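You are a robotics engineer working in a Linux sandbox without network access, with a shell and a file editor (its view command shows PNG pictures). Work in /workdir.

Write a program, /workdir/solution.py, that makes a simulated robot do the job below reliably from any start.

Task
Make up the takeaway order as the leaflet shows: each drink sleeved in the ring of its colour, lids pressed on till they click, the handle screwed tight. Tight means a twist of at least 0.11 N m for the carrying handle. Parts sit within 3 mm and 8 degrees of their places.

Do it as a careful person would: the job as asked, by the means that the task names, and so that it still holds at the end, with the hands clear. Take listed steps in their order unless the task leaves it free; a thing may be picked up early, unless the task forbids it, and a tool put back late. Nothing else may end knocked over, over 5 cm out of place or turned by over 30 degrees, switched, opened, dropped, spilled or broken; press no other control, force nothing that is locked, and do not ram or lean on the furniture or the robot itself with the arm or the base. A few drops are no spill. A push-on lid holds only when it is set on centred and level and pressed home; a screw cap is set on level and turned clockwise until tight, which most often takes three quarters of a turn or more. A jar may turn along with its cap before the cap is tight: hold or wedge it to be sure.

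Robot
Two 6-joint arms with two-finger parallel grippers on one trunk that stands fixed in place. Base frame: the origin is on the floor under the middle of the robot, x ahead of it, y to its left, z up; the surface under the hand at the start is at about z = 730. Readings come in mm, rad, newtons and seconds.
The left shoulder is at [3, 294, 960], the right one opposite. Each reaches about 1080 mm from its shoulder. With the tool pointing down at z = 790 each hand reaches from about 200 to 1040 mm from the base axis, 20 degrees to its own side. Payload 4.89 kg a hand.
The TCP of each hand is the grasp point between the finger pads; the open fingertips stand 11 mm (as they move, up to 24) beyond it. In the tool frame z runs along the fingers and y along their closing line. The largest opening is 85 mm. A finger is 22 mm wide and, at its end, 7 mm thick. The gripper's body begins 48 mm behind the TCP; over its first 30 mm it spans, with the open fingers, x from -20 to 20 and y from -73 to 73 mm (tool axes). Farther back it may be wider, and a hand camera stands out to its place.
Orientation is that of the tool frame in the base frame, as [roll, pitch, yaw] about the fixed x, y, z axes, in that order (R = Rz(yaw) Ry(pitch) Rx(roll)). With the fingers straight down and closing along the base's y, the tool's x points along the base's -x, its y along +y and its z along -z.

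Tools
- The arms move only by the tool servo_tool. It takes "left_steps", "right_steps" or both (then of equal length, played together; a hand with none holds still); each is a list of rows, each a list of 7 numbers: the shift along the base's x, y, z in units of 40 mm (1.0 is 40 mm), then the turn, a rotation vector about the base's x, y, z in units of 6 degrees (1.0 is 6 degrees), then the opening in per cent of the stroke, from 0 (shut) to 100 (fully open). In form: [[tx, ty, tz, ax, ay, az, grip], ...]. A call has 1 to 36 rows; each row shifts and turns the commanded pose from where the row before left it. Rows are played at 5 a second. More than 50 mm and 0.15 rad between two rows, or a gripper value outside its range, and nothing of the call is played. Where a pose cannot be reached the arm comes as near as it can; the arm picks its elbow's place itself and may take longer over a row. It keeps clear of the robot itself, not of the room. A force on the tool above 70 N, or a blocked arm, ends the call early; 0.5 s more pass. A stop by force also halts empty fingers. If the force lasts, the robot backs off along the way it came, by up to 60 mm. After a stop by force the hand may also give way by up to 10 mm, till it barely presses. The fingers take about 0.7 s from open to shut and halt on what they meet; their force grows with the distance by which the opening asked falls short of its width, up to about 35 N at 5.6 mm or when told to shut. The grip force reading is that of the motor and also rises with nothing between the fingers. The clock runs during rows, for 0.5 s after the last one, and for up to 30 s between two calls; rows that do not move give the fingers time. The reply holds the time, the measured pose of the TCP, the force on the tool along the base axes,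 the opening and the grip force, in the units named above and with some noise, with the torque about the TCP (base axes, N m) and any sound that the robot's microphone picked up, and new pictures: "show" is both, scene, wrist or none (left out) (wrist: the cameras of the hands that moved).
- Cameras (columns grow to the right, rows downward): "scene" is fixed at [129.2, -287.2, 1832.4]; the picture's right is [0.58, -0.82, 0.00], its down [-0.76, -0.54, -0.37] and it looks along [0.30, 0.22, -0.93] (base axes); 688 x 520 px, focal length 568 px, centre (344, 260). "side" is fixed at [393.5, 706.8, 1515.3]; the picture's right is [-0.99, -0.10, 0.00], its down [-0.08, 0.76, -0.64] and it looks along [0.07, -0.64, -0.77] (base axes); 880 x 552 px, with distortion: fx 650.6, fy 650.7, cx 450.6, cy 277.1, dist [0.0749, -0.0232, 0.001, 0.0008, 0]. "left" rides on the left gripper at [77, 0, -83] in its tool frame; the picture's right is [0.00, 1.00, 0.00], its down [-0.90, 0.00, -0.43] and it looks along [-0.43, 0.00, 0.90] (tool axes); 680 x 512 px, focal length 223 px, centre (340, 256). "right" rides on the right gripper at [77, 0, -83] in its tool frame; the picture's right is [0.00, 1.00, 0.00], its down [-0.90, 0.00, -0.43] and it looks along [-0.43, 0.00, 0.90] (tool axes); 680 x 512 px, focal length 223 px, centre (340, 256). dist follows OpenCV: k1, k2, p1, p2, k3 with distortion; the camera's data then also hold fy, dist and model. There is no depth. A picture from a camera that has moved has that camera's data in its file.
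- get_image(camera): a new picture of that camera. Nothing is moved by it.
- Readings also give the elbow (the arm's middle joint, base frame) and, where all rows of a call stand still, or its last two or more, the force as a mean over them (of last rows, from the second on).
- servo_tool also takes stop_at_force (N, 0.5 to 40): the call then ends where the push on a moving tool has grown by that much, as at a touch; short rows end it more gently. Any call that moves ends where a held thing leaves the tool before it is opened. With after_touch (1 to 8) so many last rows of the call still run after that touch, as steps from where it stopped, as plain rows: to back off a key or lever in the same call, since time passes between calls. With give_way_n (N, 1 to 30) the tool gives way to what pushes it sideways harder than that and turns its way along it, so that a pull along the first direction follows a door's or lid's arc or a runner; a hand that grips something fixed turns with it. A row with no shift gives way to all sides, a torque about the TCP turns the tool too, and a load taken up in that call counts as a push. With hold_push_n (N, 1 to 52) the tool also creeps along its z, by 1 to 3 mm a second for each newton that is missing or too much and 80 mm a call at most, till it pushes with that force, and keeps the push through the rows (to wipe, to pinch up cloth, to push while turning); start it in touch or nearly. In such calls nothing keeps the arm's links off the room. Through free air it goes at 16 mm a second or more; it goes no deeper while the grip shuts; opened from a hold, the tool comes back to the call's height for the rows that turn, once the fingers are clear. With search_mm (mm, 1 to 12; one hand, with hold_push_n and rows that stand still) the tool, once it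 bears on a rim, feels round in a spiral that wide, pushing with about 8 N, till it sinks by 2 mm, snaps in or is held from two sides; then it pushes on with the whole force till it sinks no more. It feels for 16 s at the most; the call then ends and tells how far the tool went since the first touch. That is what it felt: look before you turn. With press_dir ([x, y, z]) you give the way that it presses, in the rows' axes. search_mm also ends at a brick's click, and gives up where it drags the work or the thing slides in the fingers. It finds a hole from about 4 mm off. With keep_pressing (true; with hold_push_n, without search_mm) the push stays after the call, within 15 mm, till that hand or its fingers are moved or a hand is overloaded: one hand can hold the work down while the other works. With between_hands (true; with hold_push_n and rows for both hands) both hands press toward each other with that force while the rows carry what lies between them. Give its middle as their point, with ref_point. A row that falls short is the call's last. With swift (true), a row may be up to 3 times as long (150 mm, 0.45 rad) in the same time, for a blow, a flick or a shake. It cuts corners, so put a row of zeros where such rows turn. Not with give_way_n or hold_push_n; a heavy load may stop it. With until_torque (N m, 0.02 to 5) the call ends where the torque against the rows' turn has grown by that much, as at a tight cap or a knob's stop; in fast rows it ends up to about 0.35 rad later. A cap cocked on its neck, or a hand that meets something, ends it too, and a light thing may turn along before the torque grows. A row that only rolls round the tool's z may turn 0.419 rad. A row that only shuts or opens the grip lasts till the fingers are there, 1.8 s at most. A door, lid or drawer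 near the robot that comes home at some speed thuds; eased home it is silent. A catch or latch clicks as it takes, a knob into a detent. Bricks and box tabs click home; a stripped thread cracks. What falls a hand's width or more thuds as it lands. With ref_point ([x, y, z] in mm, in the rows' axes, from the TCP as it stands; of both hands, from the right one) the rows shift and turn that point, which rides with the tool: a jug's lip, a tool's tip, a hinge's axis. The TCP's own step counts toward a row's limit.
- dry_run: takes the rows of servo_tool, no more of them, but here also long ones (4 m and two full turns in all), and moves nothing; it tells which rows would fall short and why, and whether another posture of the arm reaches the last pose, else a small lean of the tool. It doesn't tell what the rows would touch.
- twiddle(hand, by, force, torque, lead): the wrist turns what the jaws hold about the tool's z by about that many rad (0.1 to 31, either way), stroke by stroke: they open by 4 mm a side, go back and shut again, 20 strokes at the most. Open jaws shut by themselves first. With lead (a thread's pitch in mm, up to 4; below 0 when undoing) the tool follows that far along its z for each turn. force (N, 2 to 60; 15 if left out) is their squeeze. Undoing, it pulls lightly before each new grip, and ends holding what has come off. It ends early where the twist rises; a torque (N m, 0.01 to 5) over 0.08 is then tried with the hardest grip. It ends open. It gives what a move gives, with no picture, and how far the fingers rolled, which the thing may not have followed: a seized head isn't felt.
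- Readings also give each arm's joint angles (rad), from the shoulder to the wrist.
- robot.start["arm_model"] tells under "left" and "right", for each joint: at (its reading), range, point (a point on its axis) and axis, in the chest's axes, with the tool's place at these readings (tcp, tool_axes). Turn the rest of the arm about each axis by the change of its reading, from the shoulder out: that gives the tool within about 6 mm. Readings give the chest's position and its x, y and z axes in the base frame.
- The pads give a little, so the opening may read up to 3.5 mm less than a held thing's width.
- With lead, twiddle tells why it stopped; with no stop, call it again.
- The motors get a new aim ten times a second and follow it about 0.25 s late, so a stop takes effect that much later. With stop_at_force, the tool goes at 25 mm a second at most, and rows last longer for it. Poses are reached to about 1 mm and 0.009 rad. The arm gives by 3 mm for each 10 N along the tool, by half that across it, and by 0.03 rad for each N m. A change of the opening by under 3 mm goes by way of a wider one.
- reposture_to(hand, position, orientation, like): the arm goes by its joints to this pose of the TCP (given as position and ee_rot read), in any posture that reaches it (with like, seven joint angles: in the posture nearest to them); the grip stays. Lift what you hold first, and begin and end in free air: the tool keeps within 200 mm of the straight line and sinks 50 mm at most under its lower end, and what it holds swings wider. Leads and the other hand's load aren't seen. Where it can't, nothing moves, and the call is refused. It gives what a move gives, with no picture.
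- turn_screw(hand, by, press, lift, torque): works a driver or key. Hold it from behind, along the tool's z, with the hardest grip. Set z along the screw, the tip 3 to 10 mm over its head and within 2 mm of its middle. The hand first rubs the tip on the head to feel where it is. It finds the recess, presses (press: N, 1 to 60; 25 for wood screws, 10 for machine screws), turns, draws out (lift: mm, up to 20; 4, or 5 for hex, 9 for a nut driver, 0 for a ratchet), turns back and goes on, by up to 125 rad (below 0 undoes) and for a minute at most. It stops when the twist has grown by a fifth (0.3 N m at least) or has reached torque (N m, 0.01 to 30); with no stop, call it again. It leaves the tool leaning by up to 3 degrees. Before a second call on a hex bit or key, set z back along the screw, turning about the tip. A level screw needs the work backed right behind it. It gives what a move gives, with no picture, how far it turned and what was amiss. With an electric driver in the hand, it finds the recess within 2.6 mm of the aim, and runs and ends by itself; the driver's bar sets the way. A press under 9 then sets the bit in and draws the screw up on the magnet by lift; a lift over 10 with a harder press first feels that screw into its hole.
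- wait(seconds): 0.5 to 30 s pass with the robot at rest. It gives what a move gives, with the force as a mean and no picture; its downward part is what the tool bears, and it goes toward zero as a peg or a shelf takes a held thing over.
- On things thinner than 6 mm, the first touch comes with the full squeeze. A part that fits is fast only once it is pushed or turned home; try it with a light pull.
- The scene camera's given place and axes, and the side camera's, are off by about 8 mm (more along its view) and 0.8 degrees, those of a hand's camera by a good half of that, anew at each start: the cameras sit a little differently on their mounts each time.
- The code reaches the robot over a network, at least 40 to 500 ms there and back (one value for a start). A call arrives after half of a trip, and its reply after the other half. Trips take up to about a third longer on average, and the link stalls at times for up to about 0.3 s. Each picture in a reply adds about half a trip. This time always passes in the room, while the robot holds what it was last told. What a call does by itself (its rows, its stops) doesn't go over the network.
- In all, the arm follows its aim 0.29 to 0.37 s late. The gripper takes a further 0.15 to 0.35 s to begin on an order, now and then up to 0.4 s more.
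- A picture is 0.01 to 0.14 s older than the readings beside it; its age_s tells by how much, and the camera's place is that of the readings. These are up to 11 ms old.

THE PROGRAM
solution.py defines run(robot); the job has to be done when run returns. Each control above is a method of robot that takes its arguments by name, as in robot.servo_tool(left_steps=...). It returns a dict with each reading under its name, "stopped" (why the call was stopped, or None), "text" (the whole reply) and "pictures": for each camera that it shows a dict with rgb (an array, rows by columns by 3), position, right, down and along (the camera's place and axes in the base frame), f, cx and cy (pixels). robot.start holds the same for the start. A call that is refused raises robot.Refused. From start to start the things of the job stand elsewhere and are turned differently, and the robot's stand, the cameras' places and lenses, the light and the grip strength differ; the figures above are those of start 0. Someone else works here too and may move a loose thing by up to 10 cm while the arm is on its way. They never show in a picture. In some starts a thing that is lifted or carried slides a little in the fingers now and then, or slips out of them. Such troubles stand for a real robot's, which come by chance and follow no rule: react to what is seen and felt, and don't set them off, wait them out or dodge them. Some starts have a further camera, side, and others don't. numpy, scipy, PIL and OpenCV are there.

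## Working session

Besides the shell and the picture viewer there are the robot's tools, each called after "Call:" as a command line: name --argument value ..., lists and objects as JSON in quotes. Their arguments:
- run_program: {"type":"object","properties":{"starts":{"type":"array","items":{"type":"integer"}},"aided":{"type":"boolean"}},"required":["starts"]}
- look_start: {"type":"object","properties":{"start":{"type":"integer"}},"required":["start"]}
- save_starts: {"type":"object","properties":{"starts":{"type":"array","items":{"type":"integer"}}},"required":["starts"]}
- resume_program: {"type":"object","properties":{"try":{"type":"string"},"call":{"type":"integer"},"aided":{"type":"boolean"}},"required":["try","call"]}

Start 0 reads:
clock: 0.0
left_position: [646.7, 7.1, 986.5]
left_ee_rot: [3.141, 0.0, -3.141]
left_contact_force: [0.0, -0.6, -0.5]
left_moment: [0.03, -0.03, 0.01]
left_grip_width: 85.3
left_grasp_force: 0.0
left_joint angles: [0.426, 0.555, 0.0, 1.255, 1.81, 1.571, 0.426]
left_elbow: [262.9, 321.4, 1320.8]
right_position: [565.8, -428.6, 1074.2]
right_ee_rot: [3.141, 0.0, 3.141]
right_contact_force: [-0.9, -0.3, 0.0]
right_moment: [0.01, -0.03, -0.01]
right_grip_width: 85.4
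right_grasp_force: 0.1
right_joint angles: [-0.284, 0.005, 0.0, 1.744, 1.747, 1.571, -0.284]
right_elbow: [64.7, -414.9, 1385.3]
chest position: [0.2, -0.0, 959.9]
chest axes: [[1.0, 0.0, 0.0], [0.0, 1.0, 0.0], [0.0, 0.0, 1.0]]
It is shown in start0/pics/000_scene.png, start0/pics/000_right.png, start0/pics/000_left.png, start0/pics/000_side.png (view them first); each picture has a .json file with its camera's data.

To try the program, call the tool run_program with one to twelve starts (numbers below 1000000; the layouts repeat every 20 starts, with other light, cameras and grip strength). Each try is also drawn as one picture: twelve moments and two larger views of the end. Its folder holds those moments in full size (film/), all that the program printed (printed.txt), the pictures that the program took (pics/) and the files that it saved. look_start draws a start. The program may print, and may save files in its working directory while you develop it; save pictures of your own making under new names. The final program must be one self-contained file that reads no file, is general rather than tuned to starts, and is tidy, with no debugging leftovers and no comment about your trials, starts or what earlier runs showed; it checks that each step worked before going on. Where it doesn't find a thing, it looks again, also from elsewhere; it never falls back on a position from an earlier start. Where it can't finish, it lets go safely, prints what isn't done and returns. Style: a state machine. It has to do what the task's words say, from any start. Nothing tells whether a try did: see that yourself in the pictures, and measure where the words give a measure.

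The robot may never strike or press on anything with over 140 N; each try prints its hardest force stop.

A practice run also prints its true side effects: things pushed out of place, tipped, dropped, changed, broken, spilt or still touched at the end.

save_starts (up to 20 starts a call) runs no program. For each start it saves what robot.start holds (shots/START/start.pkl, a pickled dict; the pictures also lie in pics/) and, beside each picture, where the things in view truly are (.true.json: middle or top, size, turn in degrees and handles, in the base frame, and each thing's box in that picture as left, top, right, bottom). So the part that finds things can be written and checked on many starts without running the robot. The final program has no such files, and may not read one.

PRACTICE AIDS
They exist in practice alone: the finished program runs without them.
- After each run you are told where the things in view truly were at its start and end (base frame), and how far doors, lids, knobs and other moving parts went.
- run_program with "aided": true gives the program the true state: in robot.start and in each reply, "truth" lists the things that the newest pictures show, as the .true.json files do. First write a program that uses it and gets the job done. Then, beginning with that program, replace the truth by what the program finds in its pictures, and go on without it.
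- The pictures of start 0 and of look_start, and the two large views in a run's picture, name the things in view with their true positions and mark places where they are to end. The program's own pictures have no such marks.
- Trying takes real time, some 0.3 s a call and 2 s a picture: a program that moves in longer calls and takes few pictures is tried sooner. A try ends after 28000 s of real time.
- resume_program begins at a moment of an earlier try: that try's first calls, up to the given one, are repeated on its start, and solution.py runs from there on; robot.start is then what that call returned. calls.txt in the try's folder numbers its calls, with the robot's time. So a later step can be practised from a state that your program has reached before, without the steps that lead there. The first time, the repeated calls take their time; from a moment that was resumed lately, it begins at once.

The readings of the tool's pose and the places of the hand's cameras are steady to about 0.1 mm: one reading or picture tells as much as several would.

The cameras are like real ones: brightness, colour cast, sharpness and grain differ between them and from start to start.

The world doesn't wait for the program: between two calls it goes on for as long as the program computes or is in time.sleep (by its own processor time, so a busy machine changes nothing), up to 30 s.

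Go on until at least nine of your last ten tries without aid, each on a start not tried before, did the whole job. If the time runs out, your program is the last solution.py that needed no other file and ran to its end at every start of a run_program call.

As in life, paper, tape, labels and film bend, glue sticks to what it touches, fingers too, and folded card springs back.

```bash
cd /workdir; ls -laR . | head -50; for f in start0/pics/*.json; do echo $f; cat $f; echo; done; nproc; free -g; python3 -c "import cv2, numpy, scipy; print(cv2.__version__, numpy.__version__, scipy.__version__)"
```

```text
.:
total 16
drwxr-xr-x  4 agent agent 4096 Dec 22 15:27 .
drwxr-xr-x 22 root  root  4096 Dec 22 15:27 ..
drwxr-xr-x  2 agent agent 4096 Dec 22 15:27 pics
drwxr-xr-x  3 agent agent 4096 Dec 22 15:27 start0

./pics:
total 8
drwxr-xr-x 2 agent agent 4096 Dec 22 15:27 .
drwxr-xr-x 4 agent agent 4096 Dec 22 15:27 ..

./start0:
total 12
drwxr-xr-x 3 agent agent 4096 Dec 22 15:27 .
drwxr-xr-x 4 agent agent 4096 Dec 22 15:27 ..
drwxr-xr-x 2 agent agent 4096 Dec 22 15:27 pics

./start0/pics:
total 2024
drwxr-xr-x 2 agent agent   4096 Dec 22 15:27 .
drwxr-xr-x 3 agent agent   4096 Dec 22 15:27 ..
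-rw-r--r-- 1 agent agent    191 Jan  1  1970 000_left.json
-rw-r--r-- 1 agent agent 462008 Jan  1  1970 000_left.png
-rw-r--r-- 1 agent agent    191 Jan  1  1970 000_right.json
-rw-r--r-- 1 agent agent 441619 Jan  1  1970 000_right.png
-rw-r--r-- 1 agent agent    196 Jan  1  1970 000_scene.json
-rw-r--r-- 1 agent agent 517548 Jan  1  1970 000_scene.png
-rw-r--r-- 1 agent agent    274 Jan  1  1970 000_side.json
-rw-r--r-- 1 agent agent 620872 Jan  1  1970 000_side.png
start0/pics/000_left.json
{"position": [570.1, 7.8, 1070.7], "right": [0.0002, 1.0, 0.0003], "down": [0.9033, -0.0004, 0.4289], "along": [0.4289, 0.0002, -0.9033], "f": 223.0, "cx": 340.0, "cy": 256.0, "age_s": 0.122}
start0/pics/000_right.json
{"position": [489.1, -428.1, 1157.9], "right": [0.0006, 1.0, 0.0003], "down": [0.9033, -0.0007, 0.4291], "along": [0.4291, 0.0, -0.9033], "f": 223.0, "cx": 340.0, "cy": 256.0, "age_s": 0.107}
start0/pics/000_scene.json
{"position": [129.2, -287.2, 1832.4], "right": [0.5788, -0.8154, 0.0], "down": [-0.757, -0.5374, -0.3717], "along": [0.3031, 0.2152, -0.9284], "f": 568.3, "cx": 344.0, "cy": 260.0, "age_s": 0.118}
start0/pics/000_side.json
{"position": [393.5, 706.8, 1515.3], "right": [-0.9946, -0.1036, 0.0], "down": [-0.0793, 0.7618, -0.6429], "along": [0.0666, -0.6395, -0.7659], "f": 650.6, "cx": 450.6, "cy": 277.1, "fy": 650.7, "dist": [0.0749, -0.0232, 0.001, 0.0008, 0], "model": "radial", "age_s": 0.121}
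2
               total        used        free      shared  buff/cache   available
Mem:               3           0           3           0           0           3
Swap:              0           0           0
4.12.0 2.3.5 1.16.1
```

View /workdir/start0/pics/000_scene.png

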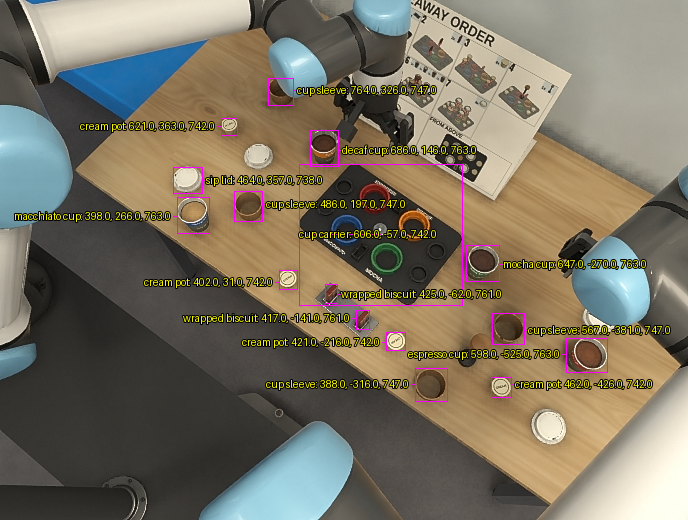

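View /workdir/start0/pics/000_right.png

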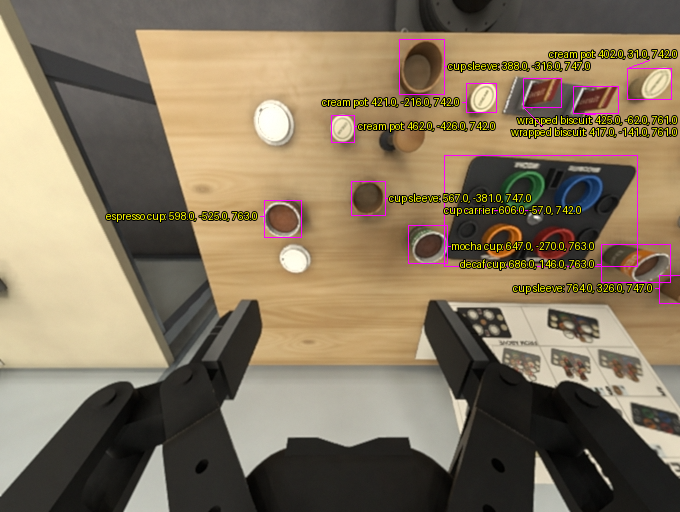

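View /workdir/start0/pics/000_left.png

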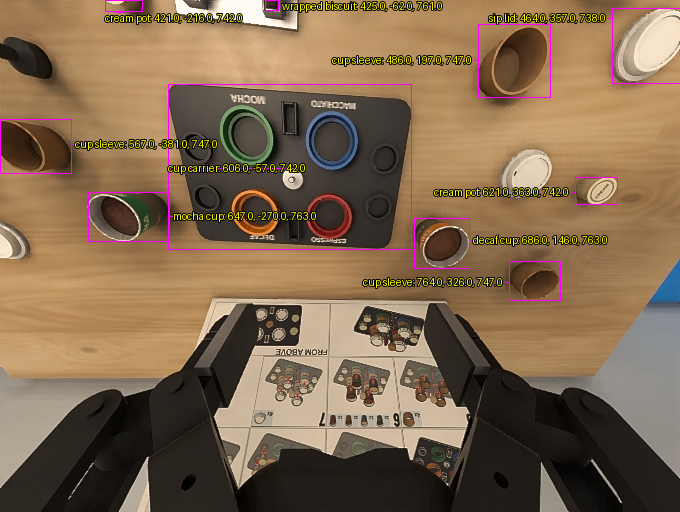

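View /workdir/start0/pics/000_side.png

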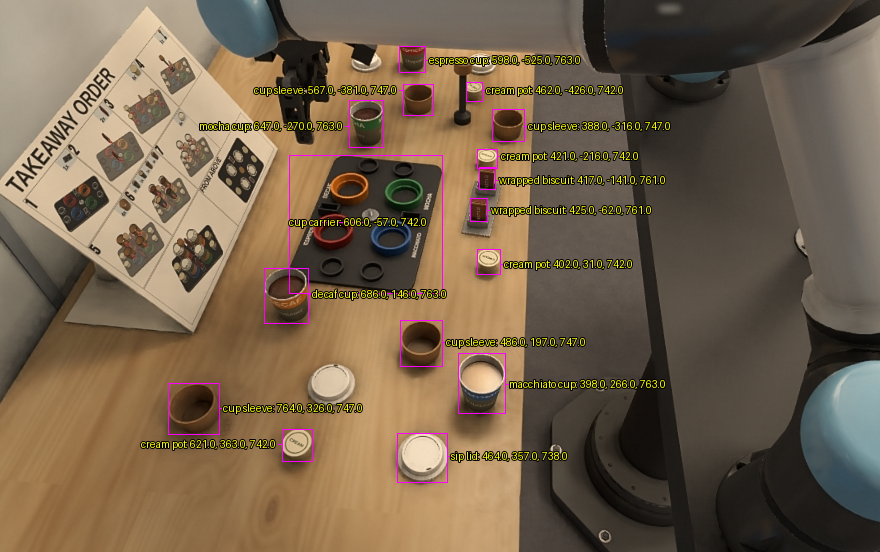

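Call:
save_starts --starts '[0,1,2,3,4,5,6,7,8,9,10,11,12,13,14,15,16,17,18,19]'

```text
shots/0: start.pkl, pics/000_scene.true.json, pics/000_right.true.json, pics/000_left.true.json, pics/000_side.true.json
shots/1: start.pkl, pics/000_scene.true.json, pics/000_right.true.json, pics/000_left.true.json, pics/000_side.true.json
shots/2: start.pkl, pics/000_scene.true.json, pics/000_right.true.json, pics/000_left.true.json, pics/000_side.true.json
shots/3: start.pkl, pics/000_scene.true.json, pics/000_right.true.json, pics/000_left.true.json, pics/000_side.true.json
shots/4: start.pkl, pics/000_scene.true.json, pics/000_right.true.json, pics/000_left.true.json, pics/000_side.true.json
shots/5: start.pkl, pics/000_scene.true.json, pics/000_right.true.json, pics/000_left.true.json, pics/000_side.true.json
shots/6: start.pkl, pics/000_scene.true.json, pics/000_right.true.json, pics/000_left.true.json, pics/000_side.true.json
shots/7: start.pkl, pics/000_scene.true.json, pics/000_right.true.json, pics/000_left.true.json, pics/000_side.true.json
shots/8: start.pkl, pics/000_scene.true.json, pics/000_right.true.json, pics/000_left.true.json, pics/000_side.true.json
shots/9: start.pkl, pics/000_scene.true.json, pics/000_right.true.json, pics/000_left.true.json, pics/000_side.true.json
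shots/10: start.pkl, pics/000_scene.true.json, pics/000_right.true.json, pics/000_left.true.json, pics/000_side.true.json
shots/11: start.pkl, pics/000_scene.true.json, pics/000_right.true.json, pics/000_left.true.json, pics/000_side.true.json
shots/12: start.pkl, pics/000_scene.true.json, pics/000_right.true.json, pics/000_left.true.json, pics/000_side.true.json
shots/13: start.pkl, pics/000_scene.true.json, pics/000_right.true.json, pics/000_left.true.json, pics/000_side.true.json
shots/14: start.pkl, pics/000_scene.true.json, pics/000_right.true.json, pics/000_left.true.json, pics/000_side.true.json
shots/15: start.pkl, pics/000_scene.true.json, pics/000_right.true.json, pics/000_left.true.json, pics/000_side.true.json
shots/16: start.pkl, pics/000_scene.true.json, pics/000_right.true.json, pics/000_left.true.json, pics/000_side.true.json
shots/17: start.pkl, pics/000_scene.true.json, pics/000_right.true.json, pics/000_left.true.json, pics/000_side.true.json
shots/18: start.pkl, pics/000_scene.true.json, pics/000_right.true.json, pics/000_left.true.json, pics/000_side.true.json
shots/19: start.pkl, pics/000_scene.true.json, pics/000_right.true.json, pics/000_left.true.json, pics/000_side.true.json
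```

```bash
cd /workdir; ls shots/0 shots/0/pics; cat shots/0/pics/000_scene.true.json; echo; python3 -c "
import pickle
s=pickle.load(open('shots/0/start.pkl','rb'))
for k,v in s.items():
    if k=='pictures':
        for c,p in v.items(): print(c,{a:(b if a!='rgb' else b.shape) for a,b in p.items()})
    else: print(k,repr(v))
"
```

```text
shots/0:
pics
start.pkl

shots/0/pics:
000_left.json
000_left.png
000_left.true.json
000_right.json
000_right.png
000_right.true.json
000_scene.json
000_scene.png
000_scene.true.json
000_side.json
000_side.png
000_side.true.json
{"time_s": 0.0, "things": [{"name": "cup carrier", "centre": [606.0, -57.0, 742.0], "size": [300.0, 200.0, 25.0], "yaw": -93.0, "tilt": 0, "foot_top_z": [730.0, 755.0], "box": [299, 164, 462, 305]}, {"name": "cup sleeve", "centre": [764.0, 326.0, 747.0], "size": [58.0, 57.0, 34.0], "yaw": 90.0, "tilt": 0, "foot_top_z": [730.0, 764.0], "box": [268, 78, 293, 105]}, {"name": "espresso cup", "centre": [598.0, -525.0, 763.0], "size": [59.0, 59.0, 66.0], "yaw": 108.0, "tilt": 0, "foot_top_z": [730.0, 796.0], "box": [566, 338, 607, 372]}, {"name": "cream pot", "centre": [621.0, 363.0, 742.0], "size": [36.0, 36.0, 24.0], "yaw": 157.0, "tilt": 0, "foot_top_z": [730.0, 754.0], "box": [221, 118, 237, 135]}, {"name": "cup sleeve", "centre": [388.0, -316.0, 747.0], "size": [58.0, 57.0, 34.0], "yaw": -133.0, "tilt": 0, "foot_top_z": [730.0, 764.0], "box": [415, 368, 447, 401]}, {"name": "decaf cup", "centre": [686.0, 146.0, 763.0], "size": [59.0, 59.0, 66.0], "yaw": -83.0, "tilt": 0, "foot_top_z": [730.0, 796.0], "box": [310, 130, 338, 166]}, {"name": "cream pot", "centre": [462.0, -426.0, 742.0], "size": [36.0, 36.0, 24.0], "yaw": -41.0, "tilt": 0, "foot_top_z": [730.0, 754.0], "box": [491, 377, 511, 397]}, {"name": "cup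 sleeve", "centre": [486.0, 197.0, 747.0], "size": [58.0, 57.0, 34.0], "yaw": -146.0, "tilt": 0, "foot_top_z": [730.0, 764.0], "box": [234, 191, 262, 221]}, {"name": "macchiato cup", "centre": [398.0, 266.0, 763.0], "size": [59.0, 59.0, 66.0], "yaw": 96.0, "tilt": 0, "foot_top_z": [730.0, 796.0], "box": [177, 197, 209, 233]}, {"name": "cream pot", "centre": [402.0, 31.0, 742.0], "size": [36.0, 36.0, 24.0], "yaw": -18.0, "tilt": 0, "foot_top_z": [730.0, 754.0], "box": [279, 270, 297, 289]}, {"name": "cup sleeve", "centre": [567.0, -381.0, 747.0], "size": [58.0, 57.0, 34.0], "yaw": 162.0, "tilt": 0, "foot_top_z": [730.0, 764.0], "box": [492, 313, 524, 344]}, {"name": "mocha cup", "centre": [647.0, -270.0, 763.0], "size": [59.0, 59.0, 66.0], "yaw": -147.0, "tilt": 0, "foot_top_z": [730.0, 796.0], "box": [466, 245, 499, 281]}, {"name": "cream pot", "centre": [421.0, -216.0, 742.0], "size": [36.0, 36.0, 24.0], "yaw": 157.0, "tilt": 0, "foot_top_z": [730.0, 754.0], "box": [386, 332, 405, 350]}, {"name": "wrapped biscuit", "centre": [425.0, -62.0, 761.0], "size": [10.0, 26.0, 52.0], "yaw": -96.0, "tilt": 0, "foot_top_z": [735.0, 787.0], "box": [325, 284, 337, 303]}, {"name": "wrapped biscuit", "centre": [417.0, -141.0, 761.0], "size": [10.0, 26.0, 52.0], "yaw": -96.0, "tilt": 0, "foot_top_z": [735.0, 787.0], "box": [356, 310, 369, 329]}, {"name": "sip lid", "centre": [464.0, 357.0, 738.0], "size": [64.0, 64.0, 16.0], "yaw": -153.0, "tilt": 0, "foot_top_z": [730.0, 746.0], "box": [173, 167, 202, 193]}]}
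stopped None
text 'clock: 0.0\nleft_position: [646.7, 7.1, 986.5]\nleft_ee_rot: [3.141, 0.0, -3.141]\nleft_contact_force: [0.0, -0.6, -0.5]\nleft_moment: [0.03, -0.03, 0.01]\nleft_grip_width: 85.3\nleft_grasp_force: 0.0\nleft_joint angles: [0.426, 0.555, 0.0, 1.255, 1.81, 1.571, 0.426]\nleft_elbow: [262.9, 321.4, 1320.8]\nright_position: [565.8, -428.6, 1074.2]\nright_ee_rot: [3.141, 0.0, 3.141]\nright_contact_force: [-0.9, -0.3, 0.0]\nright_moment: [0.01, -0.03, -0.01]\nright_grip_width: 85.4\nright_grasp_force: 0.1\nright_joint angles: [-0.284, 0.005, 0.0, 1.744, 1.747, 1.571, -0.284]\nright_elbow: [64.7, -414.9, 1385.3]\nchest position: [0.2, -0.0, 959.9]\nchest axes: [[1.0, 0.0, 0.0], [0.0, 1.0, 0.0], [0.0, 0.0, 1.0]]'
clock 0.0
left_position [646.7, 7.1, 986.5]
left_ee_rot [3.141, 0.0, -3.141]
left_contact_force [0.0, -0.6, -0.5]
left_moment [0.03, -0.03, 0.01]
left_grip_width 85.3
left_grasp_force 0.0
left_joint angles [0.426, 0.555, 0.0, 1.255, 1.81, 1.571, 0.426]
left_elbow [262.9, 321.4, 1320.8]
right_position [565.8, -428.6, 1074.2]
right_ee_rot [3.141, 0.0, 3.141]
right_contact_force [-0.9, -0.3, 0.0]
right_moment [0.01, -0.03, -0.01]
right_grip_width 85.4
right_grasp_force 0.1
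right_joint angles [-0.284, 0.005, 0.0, 1.744, 1.747, 1.571, -0.284]
right_elbow [64.7, -414.9, 1385.3]
chest position [0.2, -0.0, 959.9]
chest axes [[1.0, 0.0, 0.0], [0.0, 1.0, 0.0], [0.0, 0.0, 1.0]]
scene {'position': array([ 129.2, -287.2, 1832.4]), 'right': array([ 0.5788, -0.8154,  0.    ]), 'down': array([-0.757 , -0.5374, -0.3717]), 'along': array([ 0.3031,  0.2152, -0.9284]), 'f': 568.3, 'cx': 344.0, 'cy': 260.0, 'age_s': 0.118, 'rgb': (520, 688, 3)}
right {'position': array([ 489.1, -428.1, 1157.9]), 'right': array([6.e-04, 1.e+00, 3.e-04]), 'down': array([ 9.033e-01, -7.000e-04,  4.291e-01]), 'along': array([ 0.4291,  0.    , -0.9033]), 'f': 223.0, 'cx': 340.0, 'cy': 256.0, 'age_s': 0.107, 'rgb': (512, 680, 3)}
left {'position': array([ 570.1,    7.8, 1070.7]), 'right': array([2.e-04, 1.e+00, 3.e-04]), 'down': array([ 9.033e-01, -4.000e-04,  4.289e-01]), 'along': array([ 4.289e-01,  2.000e-04, -9.033e-01]), 'f': 223.0, 'cx': 340.0, 'cy': 256.0, 'age_s': 0.122, 'rgb': (512, 680, 3)}
side {'position': array([ 393.5,  706.8, 1515.3]), 'right': array([-0.9946, -0.1036,  0.    ]), 'down': array([-0.0793,  0.7618, -0.6429]), 'along': array([ 0.0666, -0.6395, -0.7659]), 'f': 650.6, 'cx': 450.6, 'cy': 277.1, 'fy': 650.7, 'dist': array([ 0.0749, -0.0232,  0.001 ,  0.0008,  0.    ]), 'model': 'radial', 'age_s': 0.121, 'rgb': (552, 880, 3)}
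arm_model {'left': {'at': [0.42534, 0.55484, 0.0, 1.25489, 1.80991, 1.5708, 0.42534], 'range': [[-2.96706, 2.96706], [-1.65806, 1.95477], [0.0, 0.0], [0.03491, 2.86234], [-1.15192, 4.76475], [-2.96706, 2.96706], [-3.05433, 3.05433]], 'point': [[60.0, 420.0, 0.0], [3.1, 294.3, 0.0], [3.1, 294.3, 0.0], [261.1, 321.2, 361.2], [608.0, 164.1, 268.5], [555.6, 48.4, 268.5], [646.7, 7.1, 168.5]], 'axis': [[0.0, 0.0, -1.0], [0.4127, 0.9109, 0.0], [0.0, 0.0, 0.0], [0.4127, 0.9109, 0.0], [-0.4127, -0.9109, 0.0], [0.9109, -0.4127, 0.0001], [-0.0001, 0.0001, 1.0]], 'slides': [False, False, False, False, False, False, False], 'tcp': [646.7, 7.1, 26.4], 'tool_axes': [[-1.0, 0.0, -0.0001], [0.0, 1.0, -0.0001], [0.0001, -0.0001, -1.0]]}, 'right': {'at': [-0.28501, 0.00436, 0.0, 1.74306, 1.74742, 1.5708, -0.28501], 'range': [[-2.96706, 2.96706], [-1.65806, 1.95477], [0.0, 0.0], [0.03491, 2.86234], [-1.15192, 4.76475], [-2.96706, 2.96706], [-3.05433, 3.05433]], 'point': [[60.0, -420.0, 0.0], [98.8, -287.6, 0.0], [98.8, -287.6, 0.0], [63.8, -413.8, 425.0], [434.1, -522.3, 356.1], [469.8, -400.5, 356.1], [565.8, -428.6, 256.1]], 'axis': [[0.0, 0.0, 1.0], [0.2813, 0.9596, 0.0], [0.0, 0.0, 0.0], [0.2813, 0.9596, 0.0], [-0.2813, -0.9596, 0.0], [-0.9596, 0.2813, 0.0], [0.0, 0.0, -1.0]], 'slides': [False, False, False, False, False, False, False], 'tcp': [565.8, -428.6, 114.1], 'tool_axes': [[-1.0, 0.0, 0.0], [0.0, 1.0, 0.0], [0.0, 0.0, -1.0]]}}
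```

```bash
cd /workdir; mkdir -p w; cat > w/sheet.py <<'E'
import pickle,numpy as np,cv2,sys
cam=sys.argv[1]
for k in range(0,20,4):
    ims=[]
    for i in range(k,k+4):
        s=pickle.load(open(f'shots/{i}/start.pkl','rb'))
        if cam in s['pictures']:
            im=s['pictures'][cam]['rgb'][:,:,::-1].copy()
        else: im=np.zeros((552,880,3),np.uint8)
        cv2.putText(im,str(i),(5,25),0,1,(0,255,255),2)
        ims.append(im)
    cv2.imwrite(f'w/{cam}_{k}.png',np.vstack([np.hstack(ims[:2]),np.hstack(ims[2:])]))
E
python3 w/sheet.py scene; python3 - <<'E'
import pickle,json,glob,numpy as np
for i in range(20):
    s=pickle.load(open(f'shots/{i}/start.pkl','rb'))
    print(i,s['left_position'],s['right_position'],s['chest position'],s['chest axes'][0],{c:(p['rgb'].shape,p['f'],p['position'].tolist(), p.get('dist')) for c,p in s['pictures'].items() if c in('scene','left')})
E
```

```text
0 [646.7, 7.1, 986.5] [565.8, -428.6, 1074.2] [0.2, -0.0, 959.9] [1.0, 0.0, 0.0] {'scene': ((520, 688, 3), 568.3, [129.2, -287.2, 1832.4], None), 'left': ((512, 680, 3), 223.0, [570.1, 7.8, 1070.7], None)}
1 [544.3, 133.4, 1061.3] [619.0, -459.8, 1060.7] [0.2, -0.1, 960.0] [1.0, 0.0004, 0.0] {'scene': ((520, 688, 3), 524.3, [386.1, -333.8, 1857.9], None), 'left': ((512, 680, 3), 223.0, [467.1, 133.6, 1145.2], None)}
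2 [502.0, 249.4, 1030.7] [603.0, -205.5, 1039.6] [-0.2, 0.0, 959.9] [1.0, 0.0, 0.0] {'scene': ((520, 688, 3), 426.8, [650.7, 192.1, 1901.4], None), 'left': ((512, 680, 3), 223.0, [425.1, 249.8, 1114.7], None)}
3 [571.2, 169.8, 1072.5] [647.7, -336.0, 1014.2] [0.1, 0.0, 960.0] [1.0, 0.0004, 0.0] {'scene': ((520, 688, 3), 591.7, [156.5, -111.0, 1810.7], None), 'left': ((512, 680, 3), 223.0, [494.1, 169.6, 1156.3], None)}
4 [620.9, 196.1, 1017.5] [615.0, -379.2, 1016.7] [0.2, 0.0, 959.8] [1.0, 0.0004, 0.0] {'scene': ((520, 688, 3), 558.8, [228.2, -67.2, 1914.9], None), 'left': ((512, 680, 3), 223.0, [544.4, 196.4, 1101.9], None)}
5 [519.3, 211.2, 1043.5] [700.5, -385.5, 1022.6] [0.1, 0.1, 960.0] [1.0, 0.0, 0.0] {'scene': ((520, 688, 3), 521.5, [787.5, -37.2, 1893.1], None), 'left': ((512, 680, 3), 223.0, [442.3, 211.2, 1127.4], None)}
6 [539.9, 150.9, 1017.2] [606.5, -320.7, 975.0] [0.1, 0.1, 960.1] [1.0, 0.0004, 0.0] {'scene': ((520, 688, 3), 582.3, [845.1, -62.7, 1879.7], None), 'left': ((512, 680, 3), 223.0, [462.3, 151.3, 1101.4], None)}
7 [538.7, 155.3, 1073.7] [547.4, -308.4, 1065.7] [-0.2, -0.2, 960.0] [1.0, 0.0, 0.0] {'scene': ((520, 688, 3), 592.3, [938.1, -243.0, 1855.0], None), 'left': ((512, 680, 3), 223.0, [462.1, 154.8, 1157.9], None)}
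8 [643.8, 347.9, 984.0] [621.4, -190.8, 1068.3] [-0.0, -0.1, 960.0] [1.0, 0.0, 0.0] {'scene': ((520, 688, 3), 528.4, [225.5, 7.4, 1849.0], None), 'left': ((512, 680, 3), 223.0, [566.5, 347.5, 1068.2], None)}
9 [541.8, 144.1, 1040.6] [609.2, -347.9, 982.5] [-0.1, -0.1, 960.1] [1.0, 0.0004, 0.0] {'scene': ((520, 688, 3), 554.7, [777.3, 6.1, 1882.7], None), 'left': ((512, 680, 3), 223.0, [464.3, 144.1, 1124.6], None)}
10 [710.2, 205.1, 971.3] [504.2, -335.2, 1025.5] [-0.1, 0.1, 960.1] [1.0, 0.0, 0.0] {'scene': ((520, 688, 3), 609.4, [337.1, -3.1, 1881.8], None), 'left': ((512, 680, 3), 223.0, [633.4, 204.7, 1055.4], None)}
11 [691.2, 262.3, 1002.8] [547.6, -344.8, 1071.9] [-0.0, -0.0, 960.2] [1.0, 0.0004, 0.0] {'scene': ((520, 688, 3), 463.1, [929.9, -148.7, 1911.2], None), 'left': ((512, 680, 3), 223.0, [614.9, 262.4, 1087.0], None)}
12 [592.3, 277.5, 966.5] [639.0, -247.7, 1050.5] [-0.2, 0.0, 959.8] [1.0, 0.0, 0.0] {'scene': ((520, 688, 3), 626.8, [873.5, 252.3, 2238.1], None), 'left': ((512, 680, 3), 223.0, [516.0, 277.6, 1050.9], None)}
13 [584.6, 106.3, 1068.8] [554.7, -297.7, 1041.5] [0.0, -0.0, 960.1] [1.0, 0.0, 0.0] {'scene': ((520, 688, 3), 714.3, [3.0, 41.8, 2185.0], None), 'left': ((512, 680, 3), 223.0, [507.6, 105.9, 1152.7], None)}
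14 [633.1, 263.6, 1062.4] [605.6, -229.0, 994.8] [0.2, 0.0, 960.0] [1.0, 0.0, 0.0] {'scene': ((520, 688, 3), 615.1, [708.8, 88.3, 1918.9], None), 'left': ((512, 680, 3), 223.0, [555.7, 263.5, 1146.4], None)}
15 [595.9, 244.7, 1046.5] [664.0, -419.3, 995.8] [-0.1, 0.1, 960.1] [1.0, 0.0, 0.0] {'scene': ((520, 688, 3), 567.4, [757.6, 62.9, 1897.4], None), 'left': ((512, 680, 3), 223.0, [519.0, 245.2, 1130.2], None)}
16 [551.7, 98.5, 978.1] [605.4, -349.0, 1004.0] [-0.0, -0.0, 959.8] [1.0, 0.0004, 0.0] {'scene': ((520, 688, 3), 566.4, [232.1, 65.5, 1907.5], None), 'left': ((512, 680, 3), 223.0, [475.2, 98.9, 1061.1], None)}
17 [662.0, 220.0, 1042.9] [585.6, -336.8, 1031.2] [0.0, 0.0, 959.8] [1.0, 0.0004, 0.0] {'scene': ((520, 688, 3), 602.1, [380.9, 30.6, 1891.6], None), 'left': ((512, 680, 3), 223.0, [585.0, 220.5, 1126.7], None)}
18 [610.9, 197.9, 985.2] [675.6, -385.1, 1045.6] [-0.1, 0.1, 960.0] [1.0, 0.0, 0.0] {'scene': ((520, 688, 3), 439.0, [407.8, -119.2, 1905.6], None), 'left': ((512, 680, 3), 223.0, [534.6, 197.9, 1069.5], None)}
19 [541.2, 146.7, 991.2] [619.7, -441.8, 1015.0] [0.0, -0.1, 960.1] [1.0, 0.0, 0.0] {'scene': ((520, 688, 3), 629.9, [232.9, -137.9, 1877.0], None), 'left': ((512, 680, 3), 223.0, [463.7, 147.0, 1075.2], None)}
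```

View /workdir/w/scene_0.png

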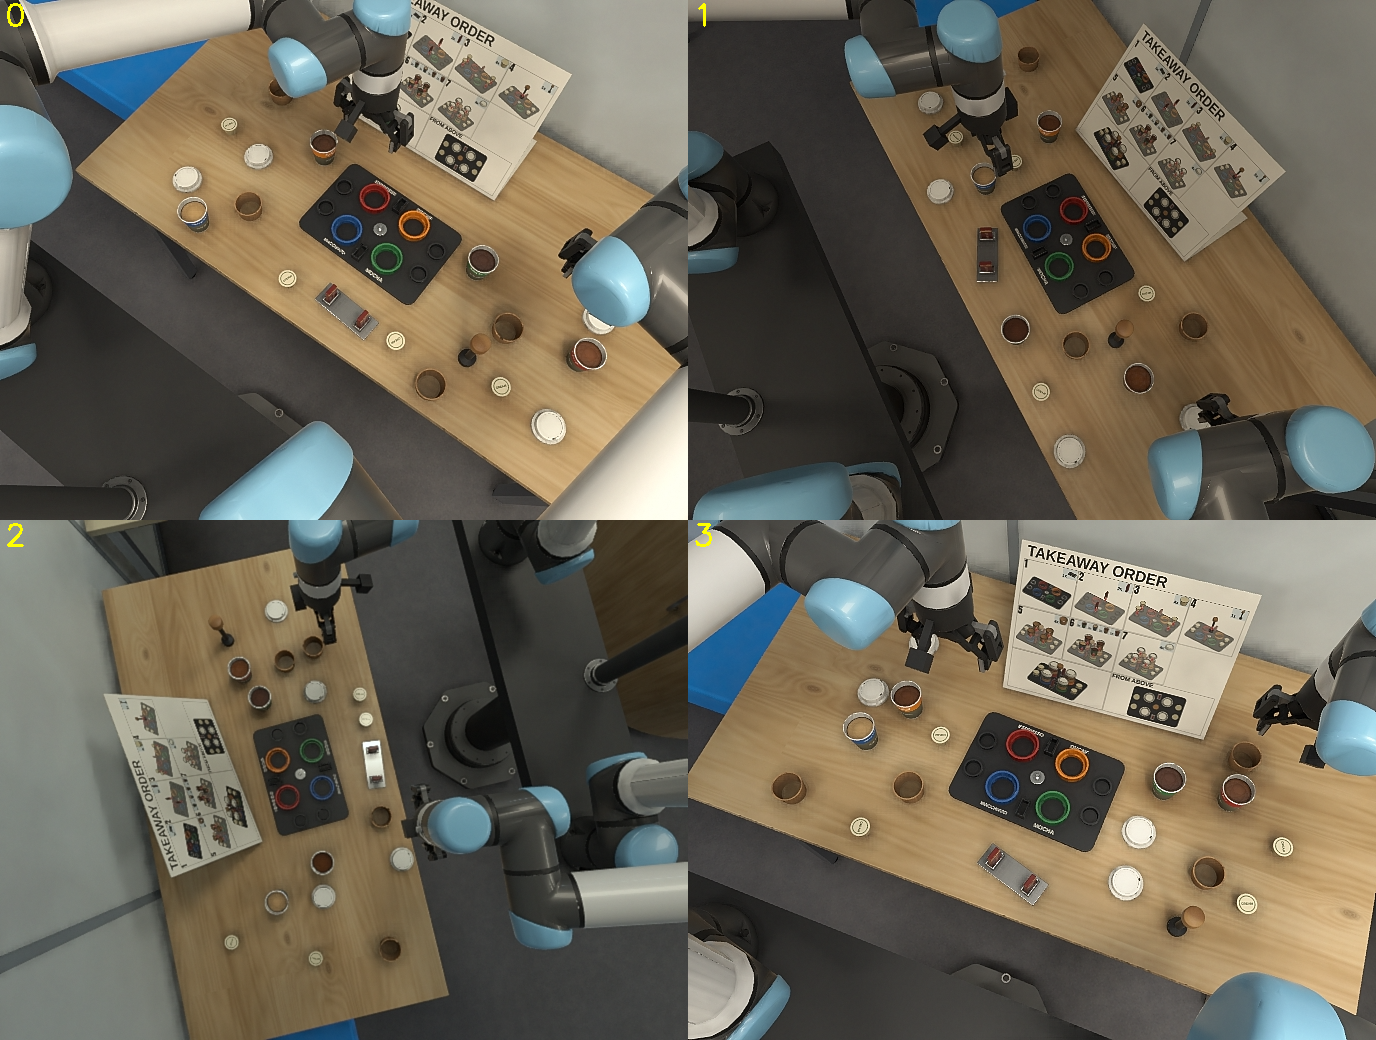

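```bash
cd /workdir; python3 - <<'E'
import pickle,json,glob,numpy as np,collections
names=collections.defaultdict(list)
for i in range(20):
    T={}
    for f in glob.glob(f'shots/{i}/pics/*.true.json'):
        d=json.load(open(f))
        for k in d:
            if k not in('things','time_s'): print(k,d[k])
        for t in d['things']:
            T[(t['name'],tuple(t.get('centre',t.get('top',[]))))]=t
    for t in T.values(): names[t['name']].append((i,t))
for n,l in names.items():
    c=np.array([t['centre'] for i,t in l])
    print(n,len(l),c.min(0),c.max(0),set(tuple(t['size']) for i,t in l),set(tuple(t['foot_top_z']) for i,t in l), set(k for i,t in l for k in t))
for n in names:
    if n in('cup carrier','wrapped biscuit') or 'handle' in n or 'leaf' in n:
        print(n,[(i,t['centre'][:2],t['yaw']) for i,t in names[n]])
E
```

```text
cup carrier 20 [556. -57. 742.] [746. 126. 742.] {(300.0, 200.0, 25.0)} {(730.0, 755.0)} {'yaw', 'foot_top_z', 'box', 'name', 'centre', 'size', 'tilt'}
cup sleeve 80 [ 340. -519.  747.] [896. 570. 747.] {(58.0, 57.0, 34.0)} {(730.0, 764.0)} {'yaw', 'foot_top_z', 'box', 'name', 'centre', 'size', 'tilt'}
espresso cup 20 [ 413. -605.  763.] [ 945. -163.  763.] {(59.0, 59.0, 66.0)} {(730.0, 796.0)} {'yaw', 'foot_top_z', 'box', 'name', 'centre', 'size', 'tilt'}
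cream pot 80 [ 309. -584.  742.] [1014.  598.  742.] {(36.0, 36.0, 24.0)} {(730.0, 754.0)} {'yaw', 'foot_top_z', 'box', 'name', 'centre', 'size', 'tilt'}
decaf cup 20 [352. 145. 763.] [862. 471. 763.] {(59.0, 59.0, 66.0)} {(730.0, 796.0)} {'yaw', 'foot_top_z', 'box', 'name', 'centre', 'size', 'tilt'}
macchiato cup 20 [398. 185. 763.] [993. 506. 763.] {(59.0, 59.0, 66.0)} {(730.0, 796.0)} {'yaw', 'foot_top_z', 'box', 'name', 'centre', 'size', 'tilt'}
mocha cup 20 [ 425. -513.  763.] [828.  -5. 763.] {(59.0, 59.0, 66.0)} {(730.0, 796.0)} {'yaw', 'foot_top_z', 'box', 'name', 'centre', 'size', 'tilt'}
wrapped biscuit 40 [ 354. -146.  761.] [578. 188. 761.] {(10.0, 26.0, 52.0)} {(735.0, 787.0)} {'yaw', 'foot_top_z', 'box', 'name', 'centre', 'size', 'tilt'}
sip lid 20 [422.  69. 738.] [764. 498. 738.] {(64.0, 64.0, 16.0)} {(730.0, 746.0)} {'yaw', 'foot_top_z', 'box', 'name', 'centre', 'size', 'tilt'}
cup carrier [(0, [606.0, -57.0], -93.0), (1, [660.0, 25.0], -91.0), (2, [744.0, 69.0], -88.0), (3, [556.0, 33.0], -93.0), (4, [635.0, 10.0], -87.0), (5, [595.0, 80.0], -90.0), (6, [633.0, -17.0], -90.0), (7, [712.0, -47.0], -100.0), (8, [574.0, 38.0], -88.0), (9, [695.0, 30.0], -90.0), (10, [672.0, 21.0], -89.0), (11, [741.0, -16.0], -81.0), (12, [746.0, 126.0], 97.0), (13, [595.0, -20.0], -90.0), (14, [585.0, 78.0], -91.0), (15, [629.0, 20.0], -93.0), (16, [566.0, -4.0], -91.0), (17, [695.0, -20.0], -90.0), (18, [743.0, 78.0], -92.0), (19, [645.0, -20.0], -90.0)]
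wrapped biscuit [(0, [425.0, -62.0], -96.0), (0, [417.0, -141.0], -96.0), (1, [505.0, 117.0], -118.0), (1, [468.0, 47.0], -118.0), (2, [546.0, 128.0], -96.0), (2, [538.0, 49.0], -96.0), (3, [377.0, 50.0], -106.0), (3, [354.0, -27.0], -106.0), (4, [421.0, 95.0], -59.0), (4, [462.0, 26.0], -59.0), (5, [412.0, 115.0], -86.0), (5, [418.0, 36.0], -86.0), (6, [468.0, -41.0], -98.0), (6, [457.0, -120.0], -98.0), (7, [490.0, -66.0], -88.0), (7, [493.0, -146.0], -88.0), (8, [392.0, 64.0], -81.0), (8, [405.0, -15.0], -81.0), (9, [490.0, 87.0], -89.0), (9, [491.0, 7.0], -89.0), (10, [520.0, 19.0], -84.0), (10, [528.0, -60.0], -84.0), (11, [485.0, -7.0], -86.0), (11, [490.0, -87.0], -86.0), (12, [530.0, 70.0], -90.0), (12, [530.0, -10.0], -90.0), (13, [395.0, 75.0], -70.0), (13, [421.0, 0.0], -70.0), (14, [426.0, 67.0], -99.0), (14, [414.0, -12.0], -99.0), (15, [433.0, 136.0], -81.0), (15, [446.0, 57.0], -81.0), (16, [361.0, 90.0], -92.0), (16, [357.0, 10.0], -92.0), (17, [513.0, 54.0], -80.0), (17, [527.0, -25.0], -80.0), (18, [578.0, 188.0], -94.0), (18, [572.0, 108.0], -94.0), (19, [451.0, 59.0], -64.0), (19, [486.0, -14.0], -64.0)]
```

View /workdir/w/scene_8.png

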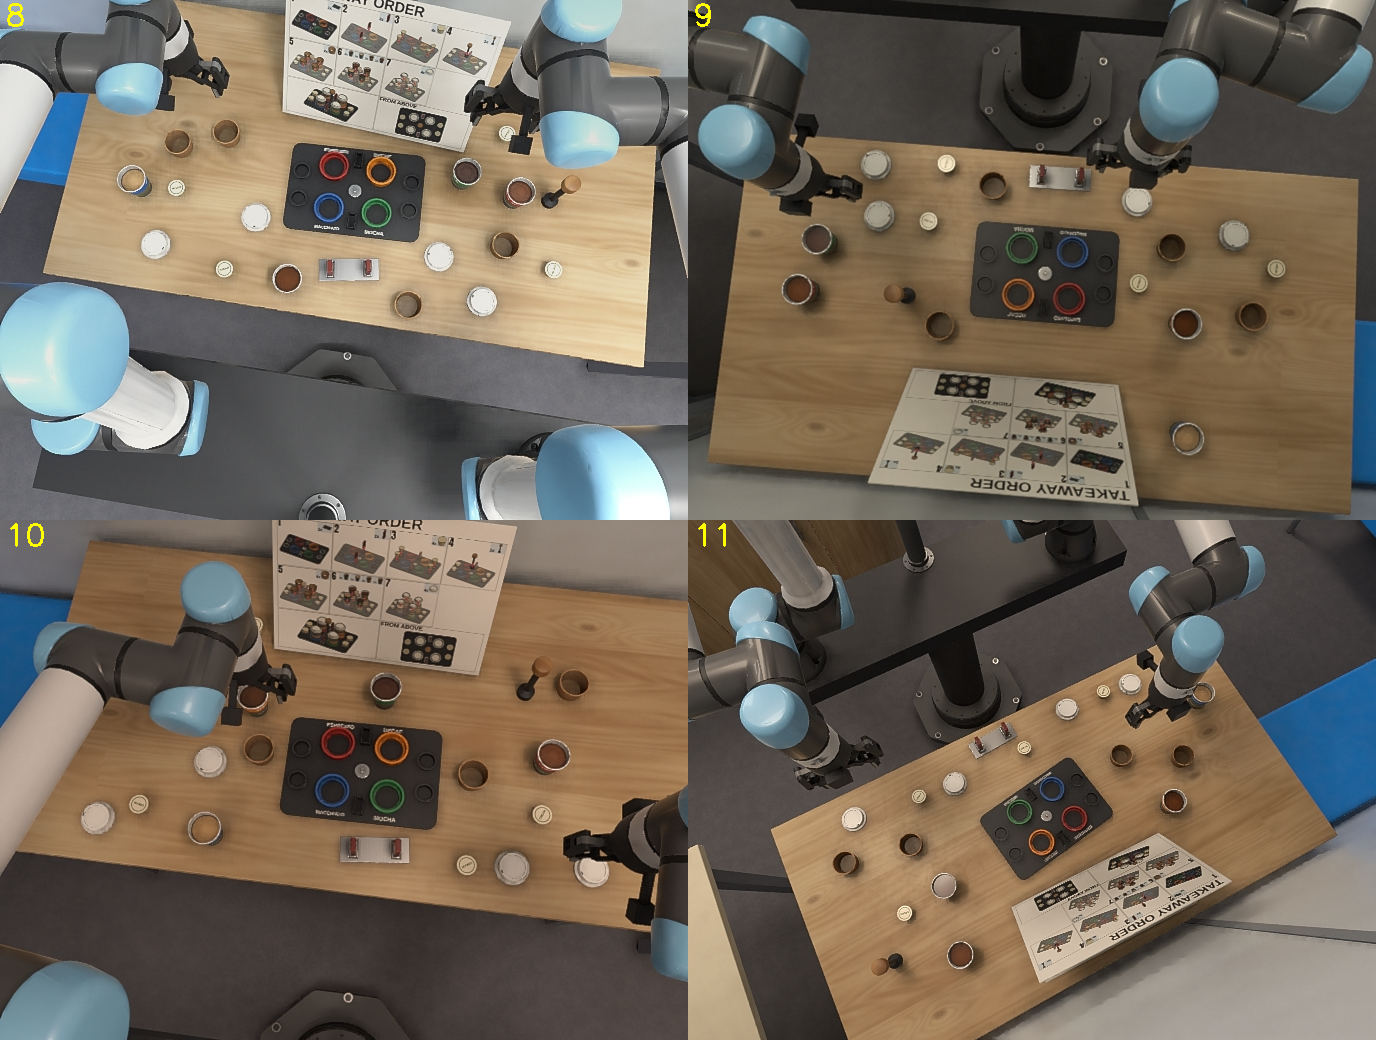

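View /workdir/w/scene_12.png

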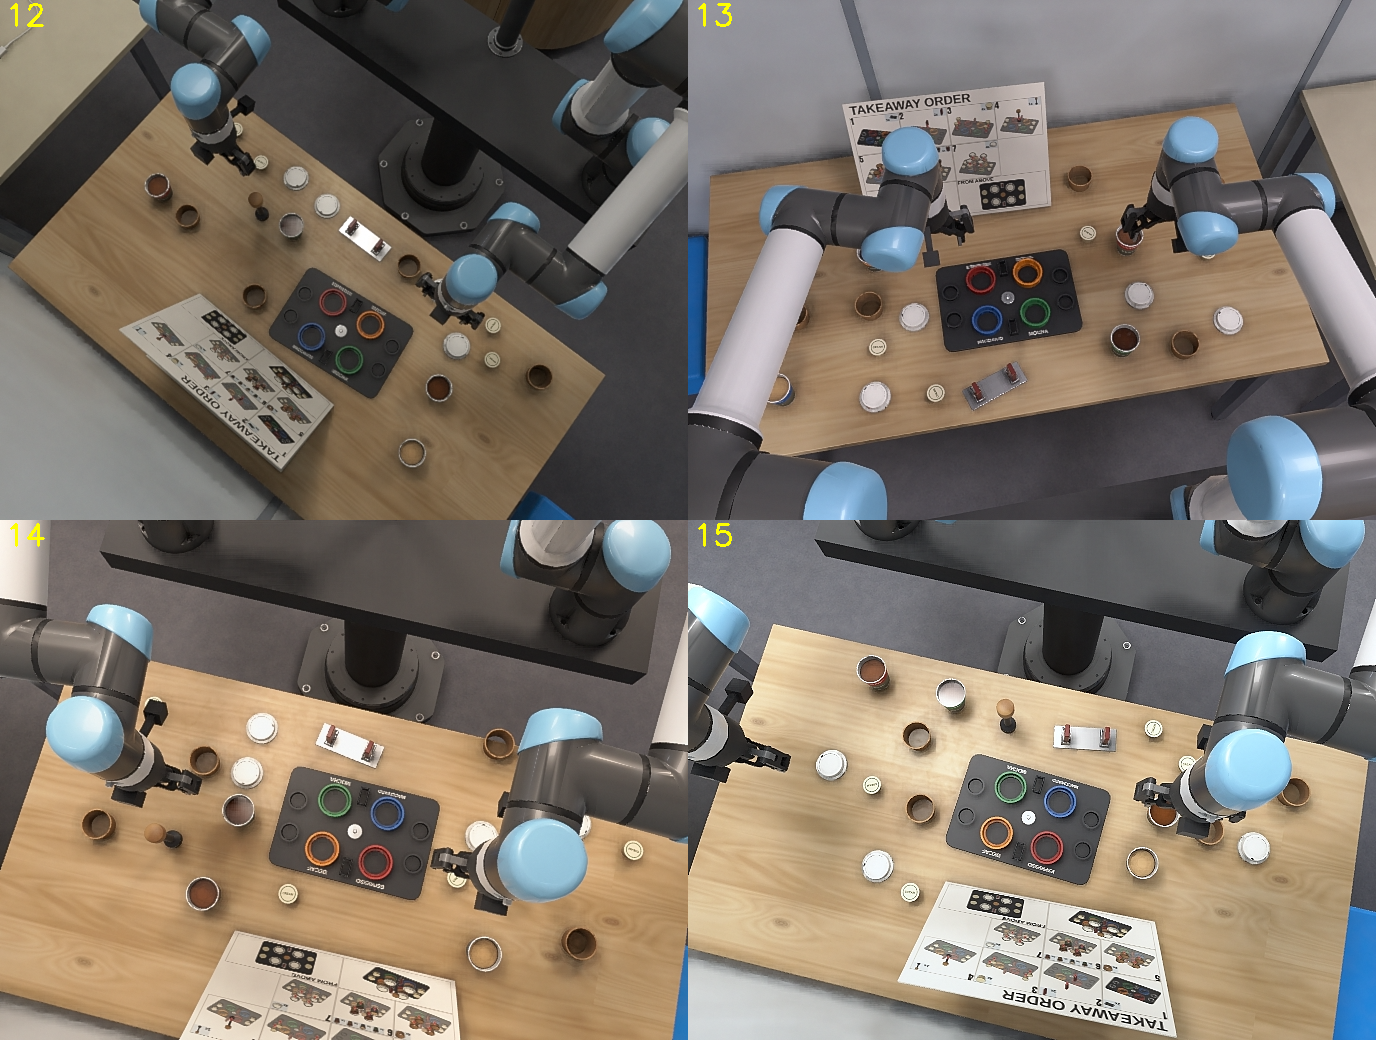

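```bash
cd /workdir; cat > w/geo.py <<'E'
import numpy as np, cv2, pickle, json, glob
def ray(p,u,v):
    x=(u-p['cx'])/p['f']; y=(v-p['cy'])/p.get('fy',p['f'])
    if p.get('dist') is not None:
        K=np.array([[p['f'],0,p['cx']],[0,p.get('fy',p['f']),p['cy']],[0,0,1]])
        x,y=cv2.undistortPoints(np.array([[[u,v]]],float),K,np.array(p['dist'],float))[0,0]
    d=x*np.array(p['right'])+y*np.array(p['down'])+np.array(p['along'])
    return d/np.linalg.norm(d)
def onz(p,u,v,z):
    d=ray(p,u,v);o=np.array(p['position']);return o+d*(z-o[2])/d[2]
def tri(obs):
    A=np.zeros((3,3));b=np.zeros(3)
    for p,u,v in obs:
        d=ray(p,u,v);M=np.eye(3)-np.outer(d,d);A+=M;b+=M@np.array(p['position'])
    return np.linalg.solve(A,b)
def start(i): return pickle.load(open(f'/workdir/shots/{i}/start.pkl','rb'))
def truth(i):
    T={}
    for f in glob.glob(f'/workdir/shots/{i}/pics/*.true.json'):
        for t in json.load(open(f))['things']: T[(t['name'],tuple(t['centre']))]=t
    return list(T.values())
E
cd w; python3 - <<'E'
from geo import *
P=start(0)['pictures']
print('top right',tri([(P['scene'],571,75),(P['side'],148,8)]))
print('bot right',tri([(P['scene'],496,199),(P['side'],277,148)]))
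print('bot left',onz(P['side'],193,331,730))
print('handle top',tri([(P['scene'],480,343),(P['right'],407,137)]))
print('handle base',onz(P['scene'],467,358,735))
E
```

```text
top right [ 954.42527222 -219.1782438   990.0871143 ]
bot right [ 806.39746465 -219.5509158   733.54989724]
bot left [825.052488   191.93901256 730.        ]
handle top [ 470.9227381  -343.70733109  827.10000384]
handle base [ 458.51189939 -346.85510302  735.        ]
```

```bash
cd /workdir; cat > w/base0.py <<'E'
import numpy as np, cv2, pickle, math
from scipy.spatial.transform import Rotation as Rot
DOWN=np.diag([-1.,1.,-1.])
def Rz(a): return Rot.from_euler('z',a,degrees=True).as_matrix()
def Ry(a): return Rot.from_euler('y',a,degrees=True).as_matrix()
def Rx(a): return Rot.from_euler('x',a,degrees=True).as_matrix()
def down(yaw=0,pitch=0): return Rz(yaw)@Ry(pitch)@DOWN
CAM=np.array([77,0,-83.])
LOG=[]
class Arm:
    def __init__(s,robot,name):
        s.robot=robot;s.name=name;s.take(robot.start);s.p=s.mp.copy();s.R=s.mR.copy();s.g=min(100,s.w/0.85)
    def take(s,r):
        s.r=r;n=s.name
        s.mp=np.array(r[n+'_position'],float);s.mR=Rot.from_euler('xyz',r[n+'_ee_rot']).as_matrix();s.w=r[n+'_grip_width'];s.F=np.array(r[n+'_contact_force'])
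    def rows(s,p=None,R=None,g=None,step=45,turn=.14):
        p=s.p if p is None else np.array(p,float);R=s.R if R is None else R;g=s.g if g is None else g
        d=p-s.p;rv=Rot.from_matrix(R@s.R.T).as_rotvec()
        n=max(1,math.ceil(np.linalg.norm(d)/step),math.ceil(np.linalg.norm(rv)/turn))
        s.p,s.R,s.g=p,R,g
        return [[*map(float,d/n/40),*map(float,np.degrees(rv)/n/6),float(g)]]*n
    def play(s,rows,**k):
        for i in range(0,len(rows),36):
            r=s.robot.servo_tool(**{s.name+'_steps':rows[i:i+36]},**k);s.take(r)
            if r['stopped']: break
        s.say()
        return r
    def say(s):
        r=s.r;n=s.name
        print(n,'t',r['clock'],'cmd',s.p.round(1),'err',(s.mp-s.p).round(1),np.degrees(Rot.from_matrix(s.mR@s.R.T).as_rotvec()).round(2),'w',s.w,r[n+'_grasp_force'],'F',s.F,'M',r[n+'_moment'],r['stopped'],[(k,v) for k,v in r.items() if not k.startswith(('left_','right_','chest')) and k not in('text','stopped','clock','pictures','truth')])
    def go(s,p=None,R=None,g=None,step=45,turn=.14,still=0,**k):
        rows=s.rows(p,R,g,step,turn)
        return s.play(rows+[[0,0,0,0,0,0,s.g]]*still,**k)
    def shot(s,tag):
        r=s.robot.get_image(camera=s.name)
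        LOG.append((tag,s.name,r))
        return r
def save(): pickle.dump(LOG,open('log.pkl','wb'))
E
cat > w/e1.py <<'E'
def run(robot):
    L=Arm(robot,'left');R=Arm(robot,'right')
    print([a for a in dir(robot) if not a.startswith('_')])
    n=np.array([-.87,.03,.5]);up=np.array([.5,0,.87])
    Rl=down(-2,-35)
    for v,ys in((215,(140,40,-60,-165)),(130,(-60,40,140)),(75,(90,-110))):
        for y in ys:
            c=np.array([816+y*.045,y,731])+up*v+n*145
            L.go(c-Rl@CAM,Rl)
            r=L.shot('leaf')
    print(r['text']); print(L.r['text'])
    L.go([640,-57,930],down(0,0))
    for yaw,z in((0,880),(0,820),(-60,820),(-120,820),(60,820)):
        L.go([606,-57,z],down(yaw,0));L.shot('carrier')
    L.go([606,0,900],down())
    for tag,x,y,z in(('decaf',686,146,796),('sleeve',486,197,764),('macc',398,266,796),('lid',464,357,746),('pot',621,363,754),('bisc',425,-62,787)):
        L.go([L.p[0],L.p[1],880],down());L.go([x,y,880],down())
        L.go([x+60,y,z+30],down());L.shot(tag)
        L.go([x,y,z+30],down());L.shot(tag)
        L.go([x+10,y,z+45],down(0,-45));L.shot(tag)
    L.go([L.p[0],L.p[1],950],down());L.go([500,300,950])
    R.go([458,-347,900],down());R.shot('handle')
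    R.go([520,-347,900],down());R.shot('handle')
    R.go([458,-347,880],down(0,-50));R.shot('handle')
    R.go([458,-347,950],down())
    save()
E
cat w/base0.py w/e1.py > solution.py
```

```text
(no output)
```

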